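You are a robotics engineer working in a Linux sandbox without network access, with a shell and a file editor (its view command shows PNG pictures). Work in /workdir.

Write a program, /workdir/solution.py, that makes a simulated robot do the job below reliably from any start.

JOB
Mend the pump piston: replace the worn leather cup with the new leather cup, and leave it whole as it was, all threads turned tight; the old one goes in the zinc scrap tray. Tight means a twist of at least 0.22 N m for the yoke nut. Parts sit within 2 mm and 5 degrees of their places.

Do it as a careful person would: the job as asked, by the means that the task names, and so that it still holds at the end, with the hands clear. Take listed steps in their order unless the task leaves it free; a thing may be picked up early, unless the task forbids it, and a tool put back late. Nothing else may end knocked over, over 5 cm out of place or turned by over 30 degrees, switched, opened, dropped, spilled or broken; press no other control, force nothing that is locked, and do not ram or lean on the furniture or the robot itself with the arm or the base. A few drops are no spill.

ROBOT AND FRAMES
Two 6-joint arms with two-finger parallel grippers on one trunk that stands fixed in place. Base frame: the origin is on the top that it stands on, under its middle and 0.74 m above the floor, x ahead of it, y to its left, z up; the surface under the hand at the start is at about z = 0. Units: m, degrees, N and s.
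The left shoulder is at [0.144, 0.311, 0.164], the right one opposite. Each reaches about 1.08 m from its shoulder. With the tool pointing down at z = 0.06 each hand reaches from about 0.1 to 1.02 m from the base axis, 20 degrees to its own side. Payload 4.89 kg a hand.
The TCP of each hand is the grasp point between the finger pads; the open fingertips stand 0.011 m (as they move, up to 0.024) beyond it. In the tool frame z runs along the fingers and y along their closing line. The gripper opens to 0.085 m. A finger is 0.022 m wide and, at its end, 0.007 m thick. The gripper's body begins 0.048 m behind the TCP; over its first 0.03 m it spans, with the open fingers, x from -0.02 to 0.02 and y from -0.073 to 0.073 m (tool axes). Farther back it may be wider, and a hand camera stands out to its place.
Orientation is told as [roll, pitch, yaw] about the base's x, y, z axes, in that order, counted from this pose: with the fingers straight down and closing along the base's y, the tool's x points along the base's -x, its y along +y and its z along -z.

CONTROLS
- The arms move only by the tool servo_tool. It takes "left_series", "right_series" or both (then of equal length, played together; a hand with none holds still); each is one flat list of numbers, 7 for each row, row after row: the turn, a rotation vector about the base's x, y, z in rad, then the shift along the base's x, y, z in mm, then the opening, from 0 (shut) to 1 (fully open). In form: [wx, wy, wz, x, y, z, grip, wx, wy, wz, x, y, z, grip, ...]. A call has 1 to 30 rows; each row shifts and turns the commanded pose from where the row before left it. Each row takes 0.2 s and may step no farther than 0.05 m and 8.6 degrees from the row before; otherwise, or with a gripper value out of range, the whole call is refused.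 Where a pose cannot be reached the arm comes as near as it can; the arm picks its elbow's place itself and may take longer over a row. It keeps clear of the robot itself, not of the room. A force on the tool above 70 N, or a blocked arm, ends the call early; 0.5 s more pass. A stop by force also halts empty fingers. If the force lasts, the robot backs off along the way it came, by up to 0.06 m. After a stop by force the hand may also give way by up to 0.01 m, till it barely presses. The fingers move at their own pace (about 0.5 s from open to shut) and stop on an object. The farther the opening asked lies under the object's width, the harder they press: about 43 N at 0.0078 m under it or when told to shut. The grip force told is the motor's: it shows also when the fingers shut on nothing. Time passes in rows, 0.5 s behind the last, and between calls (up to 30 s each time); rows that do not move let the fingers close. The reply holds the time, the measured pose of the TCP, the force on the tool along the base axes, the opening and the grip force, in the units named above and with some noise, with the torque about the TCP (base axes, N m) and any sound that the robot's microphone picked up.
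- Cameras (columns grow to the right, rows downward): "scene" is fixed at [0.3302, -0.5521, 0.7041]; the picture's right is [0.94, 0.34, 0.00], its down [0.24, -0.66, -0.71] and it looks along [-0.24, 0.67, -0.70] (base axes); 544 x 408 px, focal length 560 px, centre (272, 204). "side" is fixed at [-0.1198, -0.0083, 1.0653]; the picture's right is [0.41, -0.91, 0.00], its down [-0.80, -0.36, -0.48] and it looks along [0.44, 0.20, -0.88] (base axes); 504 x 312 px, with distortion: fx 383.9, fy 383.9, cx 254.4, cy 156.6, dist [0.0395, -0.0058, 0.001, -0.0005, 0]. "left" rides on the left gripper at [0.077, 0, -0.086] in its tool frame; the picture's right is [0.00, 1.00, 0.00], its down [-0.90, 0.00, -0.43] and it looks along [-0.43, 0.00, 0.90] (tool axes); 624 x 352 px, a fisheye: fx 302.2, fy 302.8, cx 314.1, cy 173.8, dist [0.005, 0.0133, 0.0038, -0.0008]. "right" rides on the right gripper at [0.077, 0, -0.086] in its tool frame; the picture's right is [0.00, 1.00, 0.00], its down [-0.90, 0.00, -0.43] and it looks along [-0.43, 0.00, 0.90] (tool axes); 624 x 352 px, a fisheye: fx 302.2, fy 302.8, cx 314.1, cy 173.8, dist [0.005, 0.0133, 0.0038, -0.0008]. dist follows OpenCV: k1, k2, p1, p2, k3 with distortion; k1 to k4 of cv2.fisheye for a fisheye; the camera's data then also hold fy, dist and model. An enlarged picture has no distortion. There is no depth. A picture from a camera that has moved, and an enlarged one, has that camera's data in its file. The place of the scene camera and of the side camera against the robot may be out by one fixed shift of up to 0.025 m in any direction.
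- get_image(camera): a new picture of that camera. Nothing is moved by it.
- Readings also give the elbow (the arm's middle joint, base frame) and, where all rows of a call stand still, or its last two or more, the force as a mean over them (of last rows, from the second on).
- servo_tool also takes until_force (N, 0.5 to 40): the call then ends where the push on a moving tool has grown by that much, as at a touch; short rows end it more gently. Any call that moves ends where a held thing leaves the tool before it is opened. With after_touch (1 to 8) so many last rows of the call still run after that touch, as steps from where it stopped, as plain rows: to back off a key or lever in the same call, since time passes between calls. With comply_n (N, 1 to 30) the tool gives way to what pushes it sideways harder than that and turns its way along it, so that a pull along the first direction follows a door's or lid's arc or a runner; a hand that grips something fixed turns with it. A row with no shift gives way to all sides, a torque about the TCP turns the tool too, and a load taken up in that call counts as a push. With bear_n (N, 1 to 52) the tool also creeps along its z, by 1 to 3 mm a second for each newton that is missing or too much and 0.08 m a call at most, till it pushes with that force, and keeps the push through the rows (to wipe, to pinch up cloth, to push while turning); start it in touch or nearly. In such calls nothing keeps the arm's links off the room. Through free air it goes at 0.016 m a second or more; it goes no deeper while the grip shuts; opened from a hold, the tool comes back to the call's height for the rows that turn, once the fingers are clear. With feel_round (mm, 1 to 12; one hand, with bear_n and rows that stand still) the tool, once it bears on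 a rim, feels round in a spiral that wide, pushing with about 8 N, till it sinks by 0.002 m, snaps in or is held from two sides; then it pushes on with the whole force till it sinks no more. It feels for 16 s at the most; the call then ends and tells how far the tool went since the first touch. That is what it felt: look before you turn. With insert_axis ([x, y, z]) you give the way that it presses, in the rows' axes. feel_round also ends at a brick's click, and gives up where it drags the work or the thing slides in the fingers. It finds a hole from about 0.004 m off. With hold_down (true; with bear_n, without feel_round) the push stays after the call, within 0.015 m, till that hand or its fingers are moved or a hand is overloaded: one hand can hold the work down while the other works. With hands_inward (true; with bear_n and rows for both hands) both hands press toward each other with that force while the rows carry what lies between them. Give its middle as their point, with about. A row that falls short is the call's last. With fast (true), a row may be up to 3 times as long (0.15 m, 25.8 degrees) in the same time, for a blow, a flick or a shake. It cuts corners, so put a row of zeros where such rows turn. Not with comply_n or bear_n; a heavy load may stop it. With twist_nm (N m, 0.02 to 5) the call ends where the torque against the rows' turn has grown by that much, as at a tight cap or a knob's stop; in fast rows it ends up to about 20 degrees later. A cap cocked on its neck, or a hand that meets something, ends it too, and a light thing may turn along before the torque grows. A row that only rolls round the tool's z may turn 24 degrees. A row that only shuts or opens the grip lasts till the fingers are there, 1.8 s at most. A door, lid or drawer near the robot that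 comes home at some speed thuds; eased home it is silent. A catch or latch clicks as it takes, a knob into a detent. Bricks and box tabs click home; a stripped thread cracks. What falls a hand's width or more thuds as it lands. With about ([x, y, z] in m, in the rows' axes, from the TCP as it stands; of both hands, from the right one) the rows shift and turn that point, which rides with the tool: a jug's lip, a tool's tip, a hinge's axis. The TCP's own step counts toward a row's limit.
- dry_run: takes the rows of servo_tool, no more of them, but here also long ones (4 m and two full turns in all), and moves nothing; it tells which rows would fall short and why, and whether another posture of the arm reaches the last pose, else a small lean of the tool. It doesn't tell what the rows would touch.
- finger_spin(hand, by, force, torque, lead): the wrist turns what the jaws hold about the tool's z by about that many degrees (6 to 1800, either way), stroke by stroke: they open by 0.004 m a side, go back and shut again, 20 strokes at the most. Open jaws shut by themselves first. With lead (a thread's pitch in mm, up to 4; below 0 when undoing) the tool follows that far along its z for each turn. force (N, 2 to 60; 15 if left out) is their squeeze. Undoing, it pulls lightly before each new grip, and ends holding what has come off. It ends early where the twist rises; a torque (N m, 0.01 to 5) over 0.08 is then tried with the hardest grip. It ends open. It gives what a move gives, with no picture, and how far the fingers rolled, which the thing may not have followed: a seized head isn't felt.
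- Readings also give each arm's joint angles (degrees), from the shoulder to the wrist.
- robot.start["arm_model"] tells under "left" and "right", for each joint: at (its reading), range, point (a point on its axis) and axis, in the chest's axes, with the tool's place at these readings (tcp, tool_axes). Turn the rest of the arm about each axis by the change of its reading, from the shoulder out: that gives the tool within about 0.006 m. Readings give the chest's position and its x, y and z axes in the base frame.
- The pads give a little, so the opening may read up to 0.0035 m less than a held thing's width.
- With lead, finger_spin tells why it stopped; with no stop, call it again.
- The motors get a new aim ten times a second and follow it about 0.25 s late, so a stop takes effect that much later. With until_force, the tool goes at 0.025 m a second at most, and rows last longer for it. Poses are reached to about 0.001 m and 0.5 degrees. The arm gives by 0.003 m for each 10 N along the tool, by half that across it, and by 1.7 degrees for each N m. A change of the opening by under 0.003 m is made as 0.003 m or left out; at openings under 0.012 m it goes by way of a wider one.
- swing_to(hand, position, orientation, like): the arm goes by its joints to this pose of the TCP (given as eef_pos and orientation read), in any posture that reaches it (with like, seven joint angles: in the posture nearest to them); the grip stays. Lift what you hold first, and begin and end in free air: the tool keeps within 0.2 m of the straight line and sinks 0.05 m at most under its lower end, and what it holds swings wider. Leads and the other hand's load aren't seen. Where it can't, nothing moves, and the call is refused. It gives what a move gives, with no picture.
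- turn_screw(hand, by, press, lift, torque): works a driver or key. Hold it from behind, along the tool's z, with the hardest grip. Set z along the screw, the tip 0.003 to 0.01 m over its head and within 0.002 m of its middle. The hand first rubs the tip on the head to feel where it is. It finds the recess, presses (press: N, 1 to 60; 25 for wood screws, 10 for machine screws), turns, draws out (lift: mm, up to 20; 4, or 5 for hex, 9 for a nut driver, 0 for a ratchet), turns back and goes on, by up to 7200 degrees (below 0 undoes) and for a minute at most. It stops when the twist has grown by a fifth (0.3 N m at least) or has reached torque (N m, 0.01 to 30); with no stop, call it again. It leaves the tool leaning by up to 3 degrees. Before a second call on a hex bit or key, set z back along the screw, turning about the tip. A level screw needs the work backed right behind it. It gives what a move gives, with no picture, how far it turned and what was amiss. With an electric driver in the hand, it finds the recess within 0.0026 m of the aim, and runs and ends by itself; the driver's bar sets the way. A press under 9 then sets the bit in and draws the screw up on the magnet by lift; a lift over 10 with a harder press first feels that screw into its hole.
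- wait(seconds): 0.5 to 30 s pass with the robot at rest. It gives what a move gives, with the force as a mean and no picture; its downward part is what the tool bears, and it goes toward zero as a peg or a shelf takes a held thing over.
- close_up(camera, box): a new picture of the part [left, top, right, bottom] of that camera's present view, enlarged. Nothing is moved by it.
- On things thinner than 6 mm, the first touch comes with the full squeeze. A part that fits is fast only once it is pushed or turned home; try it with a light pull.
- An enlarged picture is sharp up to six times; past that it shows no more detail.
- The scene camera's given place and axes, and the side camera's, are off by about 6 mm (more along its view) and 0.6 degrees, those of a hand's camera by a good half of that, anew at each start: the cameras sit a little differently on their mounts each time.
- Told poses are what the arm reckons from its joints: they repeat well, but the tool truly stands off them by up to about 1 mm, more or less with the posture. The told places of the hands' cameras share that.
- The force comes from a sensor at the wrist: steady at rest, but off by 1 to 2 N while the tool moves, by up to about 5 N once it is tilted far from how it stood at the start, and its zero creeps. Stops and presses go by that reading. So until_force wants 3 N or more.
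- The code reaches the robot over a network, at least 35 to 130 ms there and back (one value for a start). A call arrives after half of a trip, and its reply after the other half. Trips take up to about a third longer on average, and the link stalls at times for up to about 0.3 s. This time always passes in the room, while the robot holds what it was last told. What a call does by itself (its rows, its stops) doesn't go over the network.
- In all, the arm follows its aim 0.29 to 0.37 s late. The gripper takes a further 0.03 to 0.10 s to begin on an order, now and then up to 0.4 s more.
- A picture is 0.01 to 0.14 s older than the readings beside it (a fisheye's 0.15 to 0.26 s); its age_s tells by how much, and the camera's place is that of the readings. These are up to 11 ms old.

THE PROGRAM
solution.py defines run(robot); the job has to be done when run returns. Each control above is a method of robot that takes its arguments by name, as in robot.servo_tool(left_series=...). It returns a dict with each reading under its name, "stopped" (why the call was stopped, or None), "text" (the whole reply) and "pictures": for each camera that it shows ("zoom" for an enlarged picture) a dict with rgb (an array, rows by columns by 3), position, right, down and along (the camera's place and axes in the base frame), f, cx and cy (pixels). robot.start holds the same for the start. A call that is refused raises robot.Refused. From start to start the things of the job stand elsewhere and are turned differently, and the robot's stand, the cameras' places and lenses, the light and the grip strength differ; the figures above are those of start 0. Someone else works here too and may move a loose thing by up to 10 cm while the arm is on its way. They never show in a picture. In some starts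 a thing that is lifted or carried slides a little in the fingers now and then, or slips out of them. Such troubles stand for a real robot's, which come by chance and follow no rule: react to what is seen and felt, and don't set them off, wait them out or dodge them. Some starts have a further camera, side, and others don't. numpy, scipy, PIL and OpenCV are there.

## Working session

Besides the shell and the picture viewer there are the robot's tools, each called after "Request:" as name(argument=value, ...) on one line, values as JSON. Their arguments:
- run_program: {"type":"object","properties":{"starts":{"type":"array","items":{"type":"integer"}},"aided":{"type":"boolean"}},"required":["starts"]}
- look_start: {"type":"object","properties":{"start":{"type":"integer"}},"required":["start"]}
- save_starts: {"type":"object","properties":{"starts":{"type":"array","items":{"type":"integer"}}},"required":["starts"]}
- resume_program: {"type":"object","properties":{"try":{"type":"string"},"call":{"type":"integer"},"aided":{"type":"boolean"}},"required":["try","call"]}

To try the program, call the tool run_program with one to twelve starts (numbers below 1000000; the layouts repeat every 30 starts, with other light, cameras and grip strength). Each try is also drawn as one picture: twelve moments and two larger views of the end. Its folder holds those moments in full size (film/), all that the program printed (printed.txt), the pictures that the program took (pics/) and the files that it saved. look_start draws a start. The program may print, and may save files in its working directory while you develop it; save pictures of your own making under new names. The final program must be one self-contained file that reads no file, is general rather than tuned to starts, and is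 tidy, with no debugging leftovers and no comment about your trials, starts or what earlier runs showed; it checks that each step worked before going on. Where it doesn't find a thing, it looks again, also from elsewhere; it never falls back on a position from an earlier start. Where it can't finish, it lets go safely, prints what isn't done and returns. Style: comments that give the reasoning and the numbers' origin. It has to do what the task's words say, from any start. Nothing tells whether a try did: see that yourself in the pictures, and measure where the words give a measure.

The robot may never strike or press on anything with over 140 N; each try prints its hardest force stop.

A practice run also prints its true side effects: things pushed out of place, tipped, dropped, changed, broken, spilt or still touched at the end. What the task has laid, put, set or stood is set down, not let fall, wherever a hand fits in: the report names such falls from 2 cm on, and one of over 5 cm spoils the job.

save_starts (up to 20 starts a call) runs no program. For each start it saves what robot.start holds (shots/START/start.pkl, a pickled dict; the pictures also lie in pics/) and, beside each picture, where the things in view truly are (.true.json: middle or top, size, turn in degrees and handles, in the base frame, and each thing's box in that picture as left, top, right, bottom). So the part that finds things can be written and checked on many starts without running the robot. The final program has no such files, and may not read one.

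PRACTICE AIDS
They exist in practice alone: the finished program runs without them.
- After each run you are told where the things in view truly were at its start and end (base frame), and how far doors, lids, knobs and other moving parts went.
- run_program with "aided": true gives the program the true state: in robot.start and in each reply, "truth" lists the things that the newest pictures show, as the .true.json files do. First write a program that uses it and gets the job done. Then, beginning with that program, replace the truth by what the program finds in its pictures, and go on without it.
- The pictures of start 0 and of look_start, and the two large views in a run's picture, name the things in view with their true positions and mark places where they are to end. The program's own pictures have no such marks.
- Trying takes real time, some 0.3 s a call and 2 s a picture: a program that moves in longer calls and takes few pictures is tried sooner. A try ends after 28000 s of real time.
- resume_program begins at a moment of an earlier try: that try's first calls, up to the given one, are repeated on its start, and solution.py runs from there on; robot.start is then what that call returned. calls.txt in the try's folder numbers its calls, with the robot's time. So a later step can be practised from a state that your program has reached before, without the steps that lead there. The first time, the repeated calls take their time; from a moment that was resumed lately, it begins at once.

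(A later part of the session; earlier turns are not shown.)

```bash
        if not part.period:  # a round part's y may as well be the closing line
            spin = np.degrees(np.arctan2(-grasp.axes[1, 0], grasp.axes[1, 1]))
            grasp = grasp @ upright((0, 0), 0, spin)
        if part in (WORN, NEW):  # the leather is pressed oval
            shape = Shape(CUP * [1, min(hand.read("opening") / part.width, 1), 1])
        middle = grasp.apply(shape.middle)
        view = hand.picture(hand.pose.apply(middle), shape.radius + 0.012)
        swung = [hand.pose @ Pose(middle, turn(pitch=pitch))
                 @ Pose(grasp.p - middle, grasp.axes @ turn(yaw=spin))
                 for pitch in range(-30, 31, 5) for spin in ((-10, 0, 10) if part.period else (0,))]
        across, _, up = hand.pose.axes.T
        support, pose = best_fit(view, shape, swung, grid(12 * MM, MM, across, up), MM,
                                 (3, 3, 3, 3, 3, 3), part.period)
        if support > 0.55:  # the fingers hide some of the edges
            self.grasp = hand.pose.inverse() @ pose
        return support > 0.55

    # Carrying

    def close_on(self, part, pose):
        """Grip the part that lies between the fingers at this pose."""
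        self.hand.fingers(part.squeeze)
        if not self.hand.holding:
            raise Setback(f"the fingers have not closed on the {part.name}")
        grasp = self.hand.pose.inverse() @ pose
        centring = grasp.apply(part.shape.middle) * [0, 1, 0]
        self.held, self.grasp = part, Pose(grasp.p - centring, grasp.axes)

    def let_go(self):
        self.held = None
        self.hand.fingers(self.hand.read("opening") + 0.013)

    def pick_up(self, part, bound_for):
        """Take a loose part, if possible with a hand that has room where it is bound for."""
        pose, options = self.where[part], []
        for grasp in grasps(part, pose):
            held = grasp.axes.T @ pose.axes
            # Best is a grasp that needs no second one, then one that lets it be stood up.
            left = min(askew(part, turn(pitch=lean) @ held) for lean in LEANS)
            off_lugs = part.period and abs(held[1, 1]) < 0.7
            options.append((0.6 * (askew(part, held) > 12) + left / 40 + grasp.tilt / 100
                            + 0.1 * off_lugs, grasp))
        opening = (part.width if pose.tilt < 10 else 2 * part.radius) + 0.016
        room = self.room(without=part)
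        where = self.arrange([pose.p, bound_for], lambda: self.choose(options, opening, room))
        hand = self.hand
        hand.opening = opening
        del self.where[part]
        self.travel(hand.place_of(frame(where) @ upright((0, 0), 0.065), where[5]))
        # It may have been moved meanwhile: look from above, and again with the fingers round it.
        for guard in ({"until_force": 6}, GENTLY):
            pose = self.look(part, pose, 15 * MM)
            if pose is None:
                raise Setback(f"the {part.name} is no longer where it was")
            grasp = max(grasps(part, pose), key=lambda grasp: (grasp.axes * frame(where).axes).sum())
            self.go(hand.place_of(grasp, where[5]), pause=2, **guard)
        self.close_on(part, pose)
        self.go(changed(hand.aim, dz=0.04), until_force=20)

    def set_down(self, where, spot):
        """Lay the held part on a spot, with the hand turned as at this place, and let go.
        Returns the pose in which the part is then seen, or None if it has toppled."""
        hand, part = self.hand, self.held
        self.travel(changed(where, dz=0.045))
        self.look_in_hand()
        axes = frame(where).axes @ self.grasp.axes
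        if Pose(None, axes).tilt < 8:
            axes = turn(yaw=Pose(None, axes).yaw)
        end = hand.place_of(part.shape.resting(axes, spot) @ self.grasp.inverse(), where[5])
        if not self.feel(changed(end, dz=7 * MM), until_force=5):
            self.feel(changed(end, dz=-8 * MM), **GENTLY)
        elif hand.aim[2] > end[2] + 12 * MM:
            raise Setback(f"something is in the way of the {part.name}")
        pose = hand.pose @ self.grasp
        self.let_go()
        self.go(changed(hand.aim, dz=0.06), step=0.02, pause=2)
        if pose.tilt < 45:  # it rocks down onto its foot
            pose = upright(pose.p, spot[2], pose.yaw)
        return self.look(part, pose, 15 * MM)

    def put_aside(self):
        """Set the held part on a bare spot near the piston, as nearly upright as the hand can."""
        part, room = self.held, self.room()
        spots = self.piston.p + grid(0.25, 0.025)
        costs = (np.linalg.norm(spots - self.piston.p, axis=1) / 0.5
                 - np.minimum(room.at(spots), 0.075) / 0.05)
        best = min(LEANS, key=lambda lean: askew(part, turn(pitch=lean) @ self.grasp.axes))
        options = []
        for lean in LEANS[(LEANS * best >= 0) & (np.abs(LEANS) <= abs(best))]:
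            for yaw in range(0, 360, 30):
                axes = turn(0, lean, yaw) @ self.grasp.axes
                pose = part.shape.resting(axes, np.zeros(3)) @ self.grasp.inverse()
                cost = askew(part, axes) / 25 + abs(lean) / 100
                options += [(cost + costs[i], Pose(pose.p + spots[i], pose.axes))
                            for i in np.argsort(costs)[:60]]
        where = self.arrange([self.piston.p],
                             lambda: self.choose(options, self.hand.opening + 0.02, room))
        spot = (frame(where) @ self.grasp).apply(part.shape.middle) * [1, 1, 0]
        try:
            pose = self.set_down(where, spot)
        except Setback:
            if self.held:  # whatever it met there, the next try is to go elsewhere
                row, column = np.rint(3 * room.cells(spot[None])[0, :2]).astype(int)
                self.bare[row - 15:row + 15, column - 15:column + 15] = False
            raise
        if pose:
            self.where[part] = pose

    def track_down(self, part):
        """Find a part that has gone astray: it may have fallen onto the piston or the bench."""
        if part is self.held or part in self.stack or part in self.where:
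            return
        near = self.hand.aim[:3]
        if apart(near, self.piston.p) < 0.15 and all(part.seat > p.seat for p in self.stack):
            self.hand.opening = WIDE_OPEN
            self.travel(self.over_piston(self.hand.aim[5]))
            pose = self.on_piston(part)
            if pose:
                self.stack.append(part)
                self.piston = upright(self.piston.p, 0, pose.yaw)
                return
        self.where[part], = self.survey(part, near=near)

    def fetch(self, part):
        """Get a loose part squarely into the fingers, standing it up first if it has fallen."""
        for _ in range(5):  # from upside down it takes two moves, from a tight spot one more
            self.pick_up(part, self.piston.p)
            if self.grasp.tilt < 12:
                return
            self.put_aside()
            if part not in self.where:
                self.where[part], = self.survey(part, near=self.hand.aim[:3])
        raise Setback(f"the {part.name} could not be stood up")

    def over_piston(self, yaw, z=TRAVEL):
        heading = self.hand.heading(self.piston.p)
        return place(self.hand.axis, z, np.clip(yaw, heading - 100, heading + 100))

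E
cat > src/g_steps.py <<'E'

# ---------------------------------------------------------------------------------------------
# The job
# ---------------------------------------------------------------------------------------------

PITCH = 1.5 * MM  # the stud is an M10, with a right-hand thread
TIGHT = 0.35      # N m: the 0.22 asked for, with a margin for the sensor's noise and drift
STROKES = 18      # half turns: more than the 12 mm that the stud reaches into the nut can take
TRIES = 7         # for each step


def in_tray(pose, tray):
    """Whether a cup lies flat within the tray's walls."""
    x, y, z = tray.inverse().apply(pose.apply(WORN.shape.middle))
    return abs(x) < 0.03 and abs(y) < 0.04 and askew(WORN, pose.axes) < 10 and z < TRAY.height


class Job(Workplace):
    """The steps of the job. Each can be begun again from whatever a setback has left."""

    def __init__(self, robot):
        super().__init__(robot)
        self.first_yaw = None  # how the yoke pointed before the job

    def get_ready(self):
        self.piston, self.where[NEW], self.where[TRAY] = self.survey(
            piston(self.stack), NEW, TRAY, views=2)
        self.arrange([self.piston.p, self.where[TRAY].p], lambda: True)

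    # The nut

    def round_nut(self, side):
        """Bring the open fingers round the nut on the stud, with the pads on its lugs and room
        for a stroke that undoes it (side -1) or does it up (1). Returns its height over its seat."""
        hand = self.hand
        middle = hand.heading(hand.axis) + 45 * side
        hand.opening = NUT.width + 0.02
        self.travel(place(hand.axis, TRAVEL, middle + wrap(self.piston.yaw - middle, 180)))
        height = self.nut_height()
        yaw = middle + wrap(self.piston.yaw - middle, 180)
        self.go(place(hand.axis, TRAVEL, yaw))
        self.go(place(hand.axis, NUT.seat + height + NUT.grip, yaw), until_force=6)
        return height

    def nut_height(self):
        pose = self.on_piston(NUT)
        if pose is None:
            self.stack.remove(NUT)
            raise Setback("the yoke nut is not seen squarely on the stud")
        self.piston = upright(self.piston.p, 0, pose.yaw)
        return pose.p[2] - NUT.seat

    def grip_nut(self):
        self.hand.fingers(NUT.squeeze)
        if not self.hand.holding:
            raise Setback("the fingers have not closed on the yoke nut")

    def turn_nut(self, by, angle=23.0, **feel):
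        """Turn the gripped nut, angle degrees a row, following its thread. True if stopped."""
        hand = self.hand
        end = place(hand.axis, hand.aim[2] + by / 360 * PITCH, hand.aim[5] + by)
        return self.feel(end, angle=angle, fast=angle > 8, **feel)

    def turn_back(self, height, yaw):
        """Let go of the nut, which stands height over its seat, and turn the hand to this yaw."""
        self.hand.fingers(NUT.width + 0.011)
        self.go(place(self.hand.axis, NUT.seat + height + NUT.grip, yaw), angle=23, fast=True)

    def unscrew(self):
        """Undo the nut by half turns, until a light pull finds it free."""
        hand = self.hand
        heading = hand.heading(hand.axis)
        height = self.round_nut(-1)
        if self.first_yaw is None:
            self.first_yaw = self.piston.yaw
        for _ in range(STROKES):
            self.grip_nut()
            rise = (heading + 90 - hand.aim[5]) / 360 * PITCH
            if height < 0.4 * MM:  # a tight nut is broken loose slowly
                self.turn_nut(40, angle=5)
            if self.turn_nut(heading + 90 - hand.aim[5]):
                raise Setback("the yoke nut does not turn")
            height += rise
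            # It can't be free before it has risen by half of the stud's 12 mm in it.
            if height > 6 * MM and not self.feel(changed(hand.aim, dz=5 * MM), until_force=5,
                                                 step=2 * MM):
                self.held, self.grasp = NUT, upright((0, 0), -NUT.grip)
                return
            height = min(height, 10 * MM)
            self.turn_back(height, heading - 90)
        raise Setback("the yoke nut does not come off")

    def start_nut(self):
        """Set the nut on the stud and turn it under a light push; a pull shows it has caught."""
        hand = self.hand
        # The thread is a whole number of turns long and tightening adds some 14 degrees, so from
        # this yaw the yoke ends pointing much as it did at first.
        middle = hand.heading(hand.axis) + 65
        home = self.line_up(middle + wrap(self.first_yaw + 14 - self.grasp.yaw - middle, 180))
        if not self.feel(changed(home, dz=4 * MM), until_force=5, step=2 * MM):
            raise Setback("the yoke nut does not meet the stud")
        self.go(hand.aim, hand.aim, hand.aim, changed(hand.aim, dyaw=-90), bear_n=5)
        if not self.feel(changed(hand.aim, dz=5 * MM), until_force=8, step=2 * MM):
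            raise Setback("the yoke nut has not caught the thread")
        self.piston = upright(self.piston.p, 0, hand.aim[5] + self.grasp.yaw)
        self.let_go()
        self.stack.append(NUT)

    def screw_on(self):
        self.track_down(NUT)
        if NUT in self.stack and self.round_nut(-1) > 1.5 * MM:
            self.lift_off(NUT)  # a nut that fell onto the stud, or jammed on it, may be cocked
        if NUT not in self.stack:
            if not self.held:
                self.fetch(NUT)
            self.start_nut()
        hand = self.hand
        heading = hand.heading(hand.axis)
        height = self.round_nut(1)
        for _ in range(STROKES):
            self.grip_nut()
            by = heading - 90 - hand.aim[5]
            height = max(height + by / 360 * PITCH, 0)
            # A stop comes 0.3 s late, so the last turn before the seat is made slowly. The free
            # nut turns with some 0.05 N m.
            if self.turn_nut(by, angle=23 if height > PITCH else 8, twist_nm=0.15):
                break
            self.turn_back(height, heading + 90)
        self.let_go()
        if self.nut_height() > 1.2 * MM:
            raise Setback("the yoke nut has stopped short of its seat")
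        stop = hand.spin(by=90, force=40, torque=TIGHT, lead=PITCH / MM)
        self.go(changed(hand.aim, z=TRAVEL), step=0.02, pause=2)
        if "torque" not in stop or self.nut_height() > 1.2 * MM:
            raise Setback("the yoke nut is not tight on its seat")

    # Taking apart

    def lift_off(self, part, yaw=None):
        """Take the top part off the piston."""
        hand = self.hand
        if part is NUT:
            self.unscrew()
        else:
            hand.opening = part.width + 0.02
            where = self.over_piston(hand.aim[5] if yaw is None else yaw)
            self.travel(where)
            pose = self.on_piston(part)
            if pose is None:
                self.stack.remove(part)
                raise Setback(f"the {part.name} is not seen squarely on the piston")
            self.go(changed(where, z=pose.p[2] + part.grip + 0.03))
            self.go(changed(where, z=pose.p[2] + part.grip), until_force=6)
            self.close_on(part, pose)
        self.stack.remove(part)
        self.go(changed(hand.aim, z=STUD_TOP + part.grip + 0.01), until_force=40)

    def take_off(self, part):
        """See that this part is off the piston and stands on the bench."""
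        self.track_down(part)
        if part in self.stack:
            self.lift_off(part)
        elif self.where[part].tilt > 5 or self.where[part].p[2] > 5 * MM:
            self.fetch(part)
        if self.held:
            self.put_aside()
        if part not in self.where:
            raise Setback(f"the {part.name} does not stand where it was set")

    def scrap_worn_cup(self):
        self.track_down(WORN)
        if TRAY not in self.where:
            self.where[TRAY], = self.survey(TRAY)
        if WORN in self.where and in_tray(self.where[WORN], self.where[TRAY]):
            return

        def plan():
            grasp = self.grasp if self.held else upright((0, 0), -WORN.grip)
            floor = self.where[TRAY].p + TRAY_FLOOR * UP
            ways = [turn(0, lean, yaw) @ grasp.axes for lean in LEANS for yaw in range(0, 360, 30)]
            flattest = min(askew(WORN, axes) for axes in ways)
            options = [(askew(WORN, axes) / 25, WORN.shape.resting(axes, floor) @ grasp.inverse())
                       for axes in ways if askew(WORN, axes) < flattest + 5 + grasp.tilt]
            return self.choose(options, WORN.width + 0.013, self.room())

        if WORN in self.stack:
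            self.lift_off(WORN, self.arrange([self.piston.p, self.where[TRAY].p], plan)[5])
        else:
            self.pick_up(WORN, self.where[TRAY].p)
        # The tray may be moved while the hand is on its way: follow it until it is right below.
        for _ in range(3):
            where = self.arrange([self.where[TRAY].p], plan)
            self.travel(changed(where, z=TRAVEL))
            expected, view = self.where.pop(TRAY), self.hand.picture()
            support, tray = match(view, TRAY, expected, 0.12)
            if support < 0.5:  # the cup hides a part of it
                break
            tray = self.where[TRAY] = upright(tray.p, 0, tray.yaw)
            if apart(tray.p, expected.p) < 0.015:
                pose = self.set_down(where, tray.p + TRAY_FLOOR * UP)
                if pose is None or not in_tray(pose, tray):
                    raise Setback("the worn cup is not seen in the tray")
                self.where[WORN] = pose
                return
        raise Setback("the tray is no longer where it was")

    # Putting together

    def line_up(self, yaw):
        """Bring the held part over the stud; returns the hand's place with the part on its seat."""
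        hand, part = self.hand, self.held
        self.travel(place(hand.axis, STUD_TOP + part.grip + 0.024, yaw))
        if (not self.look_in_hand() or self.grasp.tilt > 12
                or np.linalg.norm(self.grasp.p + part.grip * UP) > 8 * MM):
            raise Setback(f"the {part.name} has slid too far in the fingers")
        seat = upright(hand.axis, part.seat, yaw + self.grasp.yaw)
        home = hand.place_of(seat @ self.grasp.inverse(), yaw)
        self.go(changed(home, dz=STUD_TOP - part.seat + 4 * MM), until_force=6)
        return home

    def seated(self, part):
        """Whether the part is seen on its seat, well within the 2 mm and 5 degrees allowed."""
        pose = self.on_piston(part)
        return pose is not None and abs(pose.p[2] - part.seat) < 1.3 * MM and pose.tilt < 3

    def put_on(self, part):
        """Lower the cup or the ring over stud and boss onto its seat."""
        self.track_down(part)
        if part not in self.stack:
            self.fetch(part)
        elif self.seated(part):
            return
        else:
            self.lift_off(part)
        hand = self.hand
        home = self.line_up(self.over_piston(hand.aim[5])[5])
        self.go(changed(home, dz=BOSS_TOP - part.seat + 3 * MM), until_force=6)
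        self.feel(changed(home, dz=-1.5 * MM), until_force=7, step=3 * MM)
        if hand.aim[2] > home[2] + 0.012:  # it has caught on the edge of the boss
            self.feel(hand.aim, pause=2, bear_n=8, feel_round=3)
        if hand.aim[2] > home[2] + 0.012:
            raise Setback(f"the {part.name} does not go over the boss")
        self.let_go()
        self.stack.append(part)
        self.go(changed(hand.aim, dz=0.03), step=0.015, pause=2)
        if not self.seated(part):
            raise Setback(f"the {part.name} does not sit on its seat")

    def check_tray(self):
        """Someone else works here too: see from above that the worn cup still lies in the tray."""
        near = self.where.pop(WORN).p if WORN in self.where else self.hand.aim[:3]
        self.where.pop(TRAY, None)
        self.where[TRAY], = self.survey(TRAY)
        self.where[WORN], = self.survey(WORN, near=near)
        self.scrap_worn_cup()

    # Setbacks

    def back_off(self):
        """Lift the hand clear, and set down what it still holds."""
        hand = self.hand
        if not self.held and hand.holding:
            self.let_go()
        self.go(changed(hand.aim, z=max(hand.aim[2], TRAVEL)), until_force=25)
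        if self.held:
            self.put_aside()

    def persist(self, step, *arguments):
        """Do a step, beginning it again after each setback."""
        for attempt in range(TRIES):
            try:
                if attempt:
                    self.back_off()
                step(*arguments)
                return
            except (Setback, self.robot.Refused) as setback:
                reason = setback
                print(f"Setback: {reason}.")
        raise GiveUp(reason)

    def withdraw(self):
        """End with empty hands, clear of everything."""
        try:
            self.back_off()
        except (Setback, self.robot.Refused):
            if self.held:  # it can't be carried off: lower it onto whatever is below
                self.hand.move(changed(self.hand.aim, z=TIP), until_force=5)
            self.let_go()
        self.hand.move(changed(self.hand.aim, z=max(self.hand.aim[2], 0.25)))


def run(robot):
    job = Job(robot)
    steps = [("find the piston, the new cup and the tray", job.get_ready),
             ("take off the yoke nut", job.take_off, NUT),
             ("take off the spreader ring", job.take_off, RING),
             ("lay the worn cup in the tray", job.scrap_worn_cup),
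             ("fit the new cup", job.put_on, NEW),
             ("put back the spreader ring", job.put_on, RING),
             ("screw the yoke nut tight", job.screw_on),
             ("check that the worn cup is still in the tray", job.check_tray)]
    try:
        while steps:
            job.persist(*steps[0][1:])
            steps.pop(0)
        print(f"Done: new cup fitted, yoke nut tightened to {TIGHT} N m, worn cup in the tray.")
    except GiveUp as reason:
        print(f"Gave up: {reason}. Not done: " + "; ".join(step[0] for step in steps) + ".")
    job.withdraw()
E
python - <<'E'
exec(open('/workdir/dev/sub.py').read())
sub('e_hand.py','''    def picture(''','''    def spin(self, **arguments):
        """finger_spin, which ends with open fingers. Returns why it stopped, if it did."""
        self.reply = self.robot.finger_spin(hand=self.side, **arguments)
        self.aim, self.opening = self.measured, self.read("opening")
        return self.reply["stopped"] or ""

    def picture(''')
sub('e_hand.py','WRIST_RANGE = 165 ','WRIST_RANGE = 160 ')
s=open('/workdir/dev/wrap.py').read()
s=s.replace("_trace(None,'refine',lambda a,r:f\"{r.support:.2f} {_fm(r.pose)}\"+(f\" mount {_fm(a[0][0].mount)}\" if len(a)>4 else ''))","_trace(None,'best_fit',lambda a,r:f\"{r.support:.2f} {_fm(r.pose)} tilt {r.pose.tilt:.0f} n{len(a[2])}\")\n_trace(Workplace,'calibrate',lambda a,r:f\"axis {_fm(a[0].piston)} mount {_fm(a[0].hand.mount)}\")")
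s=s.replace("_trace(Workplace,'in_hand',lambda a,r:_fm(r) if r else None)","_trace(Workplace,'look_in_hand',lambda a,r:(r,_fm(a[0].grasp)))\n_trace(Workplace,'choose',lambda a,r:None if r is None else (len(a[1]),(r*[1000,1000,1000,1,1,1]).round().tolist(),round(a[0].hand.crowding(frame(r),a[2],a[3]),2)))")
s=s.replace("'stand_up','find','check'","'fetch','track_down','check_tray','look_for_fallen'")
open('/workdir/dev/wrap.py','w').write(s)
E
./mk.sh; grep -n "P[0-9]* \(close\|get\)" runs/017_start6/log.txt | sed -n '15,24p'
```

```text
1510 solution.py
169:94 P13 close_up right [241, 105, 402, 266]
186:104 P14 close_up right [253, 91, 385, 223]
192:106 P15 get_image right 
193:107 P16 close_up right [242, 135, 322, 215]
196:108 P17 close_up right [238, 272, 318, 352]
199:109 P18 close_up right [349, 72, 429, 152]
203:111 P19 get_image right 
204:112 P20 close_up right [235, 256, 315, 336]
207:113 P21 close_up right [332, 91, 412, 171]
210:114 P22 close_up right [423, 39, 503, 119]
```

```bash
cd /workdir && ls && wc -l src/*.py && cat src/a_head.py src/b_shapes.py src/c_vision.py
```

```text
__pycache__
dev
lg.sh
mk.sh
mont.py
pics
pv.py
runs
shots
solution.py
src
src_v1
start0
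summ.py
   77 src/a_head.py
  161 src/b_shapes.py
  178 src/c_vision.py
  141 src/d_find.py
  194 src/e_hand.py
  384 src/f_job.py
  309 src/g_steps.py
 1444 total
"""Replace the worn leather cup of a pump piston that stands in a vice.

From the bottom up the piston is: brass body with boss and stud, leather cup (mouth up),
spreader ring (flange down), yoke nut. The program unscrews the nut, sets nut and ring on the
bench, lays the worn cup in the tray, fits the new cup, and puts ring and nut back.

Everything is found with the hand cameras, by fitting the edges of 3-D models to the pictures.
Lengths are in metres and angles in degrees unless a comment says otherwise.
"""
from collections import namedtuple

import cv2
import numpy as np
from scipy import ndimage
from scipy.spatial import cKDTree
from scipy.spatial.transform import Rotation

MM = 0.001
UP = np.array([0.0, 0.0, 1.0])


class GiveUp(Exception):
    """A step could not be done, even after trying again."""


class Setback(Exception):
    """A step went wrong in a way that is worth another try."""


def turn(roll=0.0, pitch=0.0, yaw=0.0):
    return Rotation.from_euler("xyz", [roll, pitch, yaw], degrees=True).as_matrix()


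def unit(v):
    return v / np.maximum(np.linalg.norm(v, axis=-1, keepdims=True), 1e-12)


def wrap(angle, period=360.0):
    return (angle + period / 2) % period - period / 2


def apart(a, b):
    """Distance between two points as seen from above."""
    return float(np.hypot(a[0] - b[0], a[1] - b[1]))


class Pose(namedtuple("Pose", "p axes")):
    """A frame: its origin and its three axes as columns. a @ b is b given in the frame a."""

    def __matmul__(self, other):
        return Pose(self.p + self.axes @ other.p, self.axes @ other.axes)

    def inverse(self):
        return Pose(-self.axes.T @ self.p, self.axes.T)

    def apply(self, points):
        return points @ self.axes.T + self.p

    def nudged(self, step):
        """Shifted by step[:3] and turned about its origin by the rotation vector step[3:] (rad)."""
        return Pose(self.p + step[:3], Rotation.from_rotvec(step[3:]).as_matrix() @ self.axes)

    @property
    def tilt(self):
        return float(np.degrees(np.arccos(np.clip(self.axes[2, 2], -1, 1))))

    @property
    def yaw(self):
        return float(np.degrees(np.arctan2(-self.axes[0, 1], self.axes[1, 1])))


ORIGIN = Pose(np.zeros(3), np.eye(3))


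def upright(xy, z=0.0, yaw=0.0):
    return Pose(np.array([xy[0], xy[1], z], float), turn(yaw=yaw))


# ---------------------------------------------------------------------------------------------
# Models of the things
# ---------------------------------------------------------------------------------------------

def loft(rings):
    """Outward-facing quads between successive rings of points; the last ring joins the first."""
    a = np.asarray(rings, float)
    b = np.roll(a, -1, axis=0)
    return np.stack([a, np.roll(a, -1, axis=1), np.roll(b, -1, axis=1), b], 2).reshape(-1, 4, 3)


def lathe(profile, sides=32):
    """A turned solid from its closed, anticlockwise (radius, height) profile."""
    angle = np.arange(sides) * 2 * np.pi / sides
    return loft([np.c_[r * np.cos(angle), r * np.sin(angle), np.full(sides, z)]
                 for r, z in profile])


def block(half_x, half_y, profile):
    """A block with round corners: a turned solid with its quarters drawn apart."""
    angle = np.radians(np.arange(15, 360, 30))
    arc = np.c_[np.cos(angle), np.sin(angle)] / np.cos(angle[0])
    return loft([np.c_[r * arc + (r > 0) * np.sign(arc) * [half_x, half_y], np.full(12, z)]
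                 for r, z in profile])


def box(half_x, y_from, y_to, top):
    profile = [(0, 0), (1, 0), (1, top), (0, top)]
    return block(half_x - 1, (y_to - y_from) / 2 - 1, profile) + [0, (y_from + y_to) / 2, 0]


class Shape:
    """A solid made of quads (given in mm); it tells which of its edges a camera would see."""

    def __init__(self, *solids):
        quads = np.concatenate(solids) * MM
        normals = np.cross(quads[:, 2] - quads[:, 0], quads[:, 3] - quads[:, 1])
        solid = np.linalg.norm(normals, axis=1) > 1e-12
        self.quads, self.normals = quads[solid], unit(normals[solid])
        self.points = np.unique(self.quads.reshape(-1, 3).round(7), axis=0)
        self.middle = (self.points.min(0) + self.points.max(0)) / 2
        self.radius = np.linalg.norm(self.points - self.middle, axis=1).max()
        faces = {}
        for index, quad in enumerate(self.quads.round(7).tolist()):
            for a, b in zip(quad, quad[1:] + quad[:1]):
                if a != b:
                    faces.setdefault(tuple(sorted((tuple(a), tuple(b)))), []).append(index)
        self.ends = np.array([edge for edge, pair in faces.items() if len(pair) == 2])
        self.sides = np.array([pair for pair in faces.values() if len(pair) == 2])
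        # Faces that meet at over 40 degrees differ enough in shade to show a line.
        self.crease = np.prod(self.normals[self.sides], axis=1).sum(1) < np.cos(np.radians(40))

    def edges(self, pose, eye, count=320):
        """Up to count points on the visible creases and outline, and the edges' directions."""
        eye = pose.inverse().apply(eye)
        front = ((eye - self.quads[:, 0]) * self.normals).sum(1) > 0
        facing = front[self.sides].sum(1)
        ends = self.ends[(facing == 1) | (self.crease & (facing == 2))]
        along = ends[:, 1] - ends[:, 0]
        length = np.linalg.norm(along, axis=1)
        run = np.cumsum(length)
        marks = (np.arange(count) + 0.5) * run[-1] / count
        edge = np.searchsorted(run, marks)
        points = ends[edge, 1] - along[edge] * ((run[edge] - marks) / length[edge])[:, None]
        # A point is hidden if, seen from the eye, it is a positive mix of a triangle's corners
        # whose shares add up to more than one.
        quads = self.quads[front] - eye
        triangles = np.concatenate([quads[:, :3], quads[:, [0, 2, 3]]])
        triangles = triangles[np.abs(np.linalg.det(triangles)) > 1e-13]
        shares = (points - eye) @ np.linalg.inv(triangles)
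        seen = ~((shares.min(2) > -1e-9) & (shares.sum(2) > 1.001)).any(0)
        return points[seen], unit(along[edge][seen])

    def lowest(self, pose):
        return pose.apply(self.points)[:, 2].min()

    def resting(self, axes, spot):
        """The pose with these axes that has its middle over a spot and just touches its level."""
        x, y, _ = axes @ self.middle
        return Pose(spot - [x, y, (self.points @ axes[2]).min()], axes)


def yoke_nut():
    """A twelve-sided nut that carries two lugs with a pin between them, along its y."""
    body = lathe([(5.3, 0), (18, 0), (18, 16), (5.3, 16)], 12)
    lug = block(5.4, 1.4, [(0, 16), (1.5, 16), (1.5, 38.9), (1.1, 39.6), (0.4, 40), (0, 40)])
    pin = lathe([(0, -11), (3.95, -11), (3.95, 11), (0, 11)], 16) @ turn(roll=90).T
    return np.concatenate([body, lug + [0, 13.8, 0], lug - [0, 13.8, 0], pin + [0, 0, 33]])


# Tests on a colour's warmth and lightness against the bench's (see tint), set about half way
# between the values of the thing and of the bench.
def is_warm(warmth, lightness):
    return warmth > 0.35


def is_dark(warmth, lightness):
    return (lightness < -0.5) & (warmth > -0.4) & (warmth < 0.35)


def is_grey(warmth, lightness):
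    return (lightness > -0.8) & (warmth > -0.45) & (warmth < 0.25)


class Thing:
    """What the program knows of a thing beforehand. All lengths are given in mm.

    period: the turn about its axis after which it looks the same (0 if it is round).
    seat: the height of its foot in the finished piston. grip: the height of the TCP over its
    foot in a grasp from above. waist: the height at which to take it when it has fallen over.
    width: its width between the pads. squeeze: the opening asked for to carry it.
    """

    def __init__(self, name, solid, colour, period=0, seat=0, grip=0, waist=0, width=0, squeeze=0):
        self.name, self.solid, self.colour, self.period = name, solid, colour, period
        self.seat, self.grip, self.waist = seat * MM, grip * MM, waist * MM
        self.width, self.squeeze = width * MM, squeeze * MM
        self.shape = Shape(solid)
        self.height = self.shape.points[:, 2].max()
        self.radius = np.hypot(*self.shape.points[:, :2].T).max()

    def turns(self, pose):
        """The pose, turned about the upright in steps of 10 degrees as far as that shows."""
        yaws = np.arange(-self.period / 2, self.period / 2, 10) if self.period else [0]
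        return [Pose(pose.p, turn(yaw=yaw) @ pose.axes) for yaw in yaws]


# Dimensions in mm, measured in enlarged pictures. Each origin is the middle of the thing's foot;
# the body's is on the bench under it.
BODY = lathe([(0, 49), (25, 49), (25, 58), (12, 58), (12, 84), (10, 86), (5, 86), (5, 100.4),
              (3.8, 101.6), (0, 101.6)])
CUP = lathe([(12.7, 0), (26.6, 0), (28.1, 8.5), (28.5, 17), (25.4, 17), (24.1, 3.8), (12.7, 3.8)])
SPREADER = lathe([(12.4, 0), (23.5, 0), (23.5, 6), (17.45, 6), (17.45, 28), (12.4, 28)])
BOSS_TOP, STUD_TOP = 86 * MM, 102 * MM

# The fingertips stand 18 to 22 mm beyond the TCP at these widths, so with these grip heights they
# end 4 mm over what lies below: the body's flange, the cup's rim, the ring.
# Metal gets the full squeeze, the hardened worn cup some 15 N, and the soft new one some 4 N,
# which leaves it nearly round.
WORN = Thing("worn leather cup", CUP, is_dark, seat=58, grip=22, waist=9, width=56, squeeze=50)
NEW = Thing("new leather cup", CUP, is_warm, seat=58, grip=22, waist=9, width=56, squeeze=52.5)
RING = Thing("spreader ring", SPREADER, is_warm, seat=62, grip=39, waist=23, width=35, squeeze=20)
NUT = Thing("yoke nut", yoke_nut(), is_grey, 180, seat=90, grip=26, waist=12, width=36, squeeze=24)
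PARTS = (WORN, NEW, RING, NUT)

TRAY = Thing("scrap tray", block(47, 57, [(0, 0), (7.5, 0), (7.5, 22), (6, 22), (6, 3), (0, 3)]),
             is_grey, 180)
TRAY_FLOOR = 4 * MM

# The vice (plate, feet, jaws, screw, tommy bar) is bolted down along the bench, round the piston.
VICE = Shape(box(29, -60, 60, 10), box(12, -82, 82, 8), box(25, -35, 35, 45),
             box(5, -85, -35, 38), box(41, -86, -77, 37))
POST = Shape(lathe([(0, 0), (60, 0), (60, 300), (0, 300)]))  # the robot's own camera post


def piston(stack):
    """The body with these parts on it, as one thing."""
    solid = np.concatenate([BODY] + [part.solid + [0, 0, part.seat / MM] for part in stack])
    return Thing("piston", solid, is_warm, 180 if NUT in stack else 0)


# ---------------------------------------------------------------------------------------------
# Pictures
# ---------------------------------------------------------------------------------------------

DIRECTIONS = 12  # edge directions told apart when searching


class View:
    """A picture and its camera. mount is the camera's true pose in the frame told for it."""

    def __init__(self, picture, mount):
        self.rgb = np.asarray(picture["rgb"], np.float32)
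        axes = np.stack([picture[key] for key in ("right", "down", "along")], axis=1)
        self.told = Pose(np.asarray(picture["position"], float), axes)
        self.mount = mount
        self.focal = np.array([picture["f"], picture.get("fy", picture["f"])])
        self.centre = np.array([picture["cx"], picture["cy"]]) - 0.5
        self.fisheye = picture["dist"] if picture.get("model") == "fisheye" else None
        self.size = np.array(self.rgb.shape[1::-1])
        self.maps = {}

    @property
    def camera(self):
        return self.told @ self.mount

    def bent(self, angle):
        """The fisheye's image radius, in focal lengths, of a ray at this angle (rad)."""
        return angle * (1 + sum(k * angle ** (2 * i + 2) for i, k in enumerate(self.fisheye)))

    def project(self, points, mount=None):
        camera = self.camera if mount is None else self.told @ mount
        q = (points - camera.p) @ camera.axes
        if self.fisheye is None:
            return q[..., :2] / np.maximum(q[..., 2:], MM) * self.focal + self.centre
        angle = np.arctan2(np.linalg.norm(q[..., :2], axis=-1, keepdims=True), q[..., 2:])
        return unit(q[..., :2]) * self.bent(np.minimum(angle, 1.6)) * self.focal + self.centre

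    def on_plane(self, pixels, z):
        """Where the rays through these pixels meet the level z."""
        q = (pixels - self.centre) / self.focal
        if self.fisheye is not None:
            angles = np.linspace(0, 1.5, 300)
            radius = np.linalg.norm(q, axis=-1, keepdims=True)
            q = unit(q) * np.tan(np.interp(radius, self.bent(angles), angles))
        camera = self.camera
        rays = q @ camera.axes[:, :2].T + camera.axes[:, 2]
        return camera.p + rays * (z - camera.p[2]) / np.minimum(rays[..., 2:], -1e-3)

    def scale(self, point):
        """Pixels per metre at this point."""
        return self.focal[0] / np.linalg.norm(point - self.camera.p)

    def inside(self, pixels, margin=0):
        return ((pixels >= margin) & (pixels <= self.size - 1 - margin)).all(-1)

    def lookup(self, image, pixels, *layer):
        """The values of an image (or of layers of it) at the pixels; zero outside the picture."""
        u, v = np.moveaxis(np.clip(np.rint(pixels), 0, self.size - 1).astype(int), -1, 0)
        return image[(*layer, v, u)] * self.inside(pixels)

    def outline(self, pose, points, tangents):
        """A model's edge points in the picture, and the edges' normals there."""
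        pixels = self.project(pose.apply(points))
        along = unit(self.project(pose.apply(points + 0.1 * MM * tangents)) - pixels)
        return pixels, np.c_[-along[:, 1], along[:, 0]]

    def edge_maps(self, reach):
        """Per direction, how clearly (0 to 1) an edge runs within reach pixels of each pixel."""
        if reach not in self.maps:
            blur = max(0.7, 0.4 * reach)
            image = cv2.GaussianBlur(np.log(self.rgb + 20), (0, 0), blur)
            dv, du = np.gradient(image * (blur + 0.7), axis=(0, 1))
            uu, uv, vv = (du * du).sum(2), (du * dv).sum(2), (dv * dv).sum(2)
            disc = cv2.getStructuringElement(cv2.MORPH_ELLIPSE, (reach // 2 * 2 + 1,) * 2)
            maps = []
            for angle in np.arange(DIRECTIONS) * 2 * np.pi / DIRECTIONS:
                # Signed agreement with the direction; steps of under some 7 % in brightness fade.
                agree = ((uu - vv) * np.cos(angle) + 2 * uv * np.sin(angle)) / (uu + vv + 0.06 ** 2)
                spread = cv2.dilate(np.maximum(agree, 0).astype(np.float32) ** 2, disc)
                maps.append(cv2.GaussianBlur(spread, (0, 0), blur))
            self.maps[reach] = np.array(maps)
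        return self.maps[reach]

    def covered(self, shape, pose):
        """The pixels that the model covers."""
        mask = np.zeros(self.rgb.shape[:2], np.uint8)
        for quad in np.rint(self.project(pose.apply(shape.quads))).astype(np.int32):
            cv2.fillConvexPoly(mask, quad, 1)
        return mask > 0


def grid(radius, step, first=(1, 0, 0), second=(0, 1, 0)):
    """Shifts that fill a disc, level unless two other directions are given."""
    n = int(np.ceil(radius / step))
    a, b = np.mgrid[-n:n + 1, -n:n + 1].reshape(2, -1) * step
    keep = np.hypot(a, b) <= radius + step / 2
    return np.outer(a[keep], first) + np.outer(b[keep], second)


def search(view, shape, poses, shifts, step):
    """Slide the model from each pose by all the shifts; returns (score, pose), the best first."""
    scale = view.scale(poses[0].apply(shape.middle))
    maps = view.edge_maps(int(np.clip(round(step * scale), 1, 12)))
    found = []
    for pose in poses:
        points, tangents = shape.edges(pose, view.camera.p, 120)
        _, normals = view.outline(pose, points, tangents)
        angle = np.arctan2(normals[:, 1], normals[:, 0])
        layer = np.rint(angle * DIRECTIONS / np.pi).astype(int) % DIRECTIONS
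        scores = view.lookup(maps, view.project(pose.apply(points) + shifts[:, None]), layer).mean(1)
        best = scores.argmax()
        found.append((scores[best], Pose(pose.p + shifts[best], pose.axes)))
    return sorted(found, key=lambda item: -item[0])


def nearest_edges(view, pixels, normals, reach):
    """For each point, how far along its normal the picture's edge lies, and how clear it is."""
    offsets = np.arange(-np.ceil(reach) - 1.5, np.ceil(reach) + 1.6, 0.5)
    line = pixels[:, None] + offsets[:, None] * normals[:, None]
    sideways = (normals[:, ::-1] * [1, -1])[:, None]
    profile = np.mean([cv2.remap(view.rgb, (line + k * sideways).astype(np.float32), None,
                                 cv2.INTER_LINEAR, borderMode=cv2.BORDER_REPLICATE)
                       for k in (-2, -1, 0, 1, 2)], axis=0)
    slope = np.linalg.norm(ndimage.gaussian_filter1d(profile, 2.0, 1, 1, mode="nearest"), axis=2)
    contrast = slope / (profile.mean(2) + 20)
    before, here, after = slope[:, :-2], slope[:, 1:-1], slope[:, 2:]
    # 0.02 per half pixel is a few times the slope that grain and wood figure give.
    clear = (contrast ** 2 / (contrast ** 2 + 0.02 ** 2))[:, 1:-1] * ((here > before) & (here >= after))
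    best = (clear * np.exp(-0.5 * (offsets[1:-1] / reach) ** 2)).argmax(1)
    before, here, after, clear = (a[np.arange(len(best)), best] for a in (before, here, after, clear))
    peak = np.clip(0.25 * (after - before) / np.maximum(2 * here - before - after, 1e-6), -0.25, 0.25)
    return offsets[best + 1] + peak, clear * view.inside(pixels, 2)


Fit = namedtuple("Fit", "support pose")


def refine(views, shape, pose, slack, mount_slack=(0, 0)):
    """Pull the model's edges onto those in the pictures, by robust least squares.

    slack says how uncertain the pose is: x, y, z in mm, then turns about these axes. With
    mount_slack (mm, degrees) the views' common camera mount is corrected too. The result's
    support is the share of the model's edges that the pictures confirm.
    """
    sigma = np.r_[slack, np.repeat(mount_slack, 3)] * np.tile(np.repeat([MM, np.pi / 180], 3), 2)
    free = np.flatnonzero(sigma)
    start, first_mount = pose, views[0].mount
    x = np.zeros(12)

    def pixels_at(view, points, x):
        return view.project(start.nudged(x[:6]).apply(points), first_mount.nudged(x[6:]))

    for reach in np.array([2.0, 1.5, 1.2, 0.9, 0.7, 0.5, 0.5]) * max(MM, shape.radius / 50):
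        rows, misses, weights, hits = [], [], [], []
        for view in views:
            points, tangents = shape.edges(pose, view.camera.p)
            pixels, normals = view.outline(pose, points, tangents)
            span = max(2.0, reach * view.scale(pose.apply(shape.middle)))
            miss, clear = nearest_edges(view, pixels, normals, span)
            slopes = [((pixels_at(view, points, x + 1e-5 * np.eye(12)[i]) - pixels) * normals).sum(1)
                      for i in free]
            rows.append(np.transpose(slopes) * sigma[free] / 1e-5 / span)
            misses.append(miss / span)
            weights.append(clear)
            hits.append(clear * (np.abs(miss) < 0.7 * span))
        rows, misses, weights = map(np.concatenate, (rows, misses, weights))
        step = np.zeros(len(free))
        for _ in range(4):
            weighted = rows.T * (4 * weights / (1 + (2 * (misses - rows @ step)) ** 2) ** 2)
            step = np.linalg.solve(weighted @ rows + np.eye(len(free)),
                                   weighted @ misses - x[free] / sigma[free])
        x[free] += step * sigma[free]
        pose = start.nudged(x[:6])
        for view in views:
            view.mount = first_mount.nudged(x[6:])
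    return Fit(float(np.concatenate(hits).mean()), pose)
```

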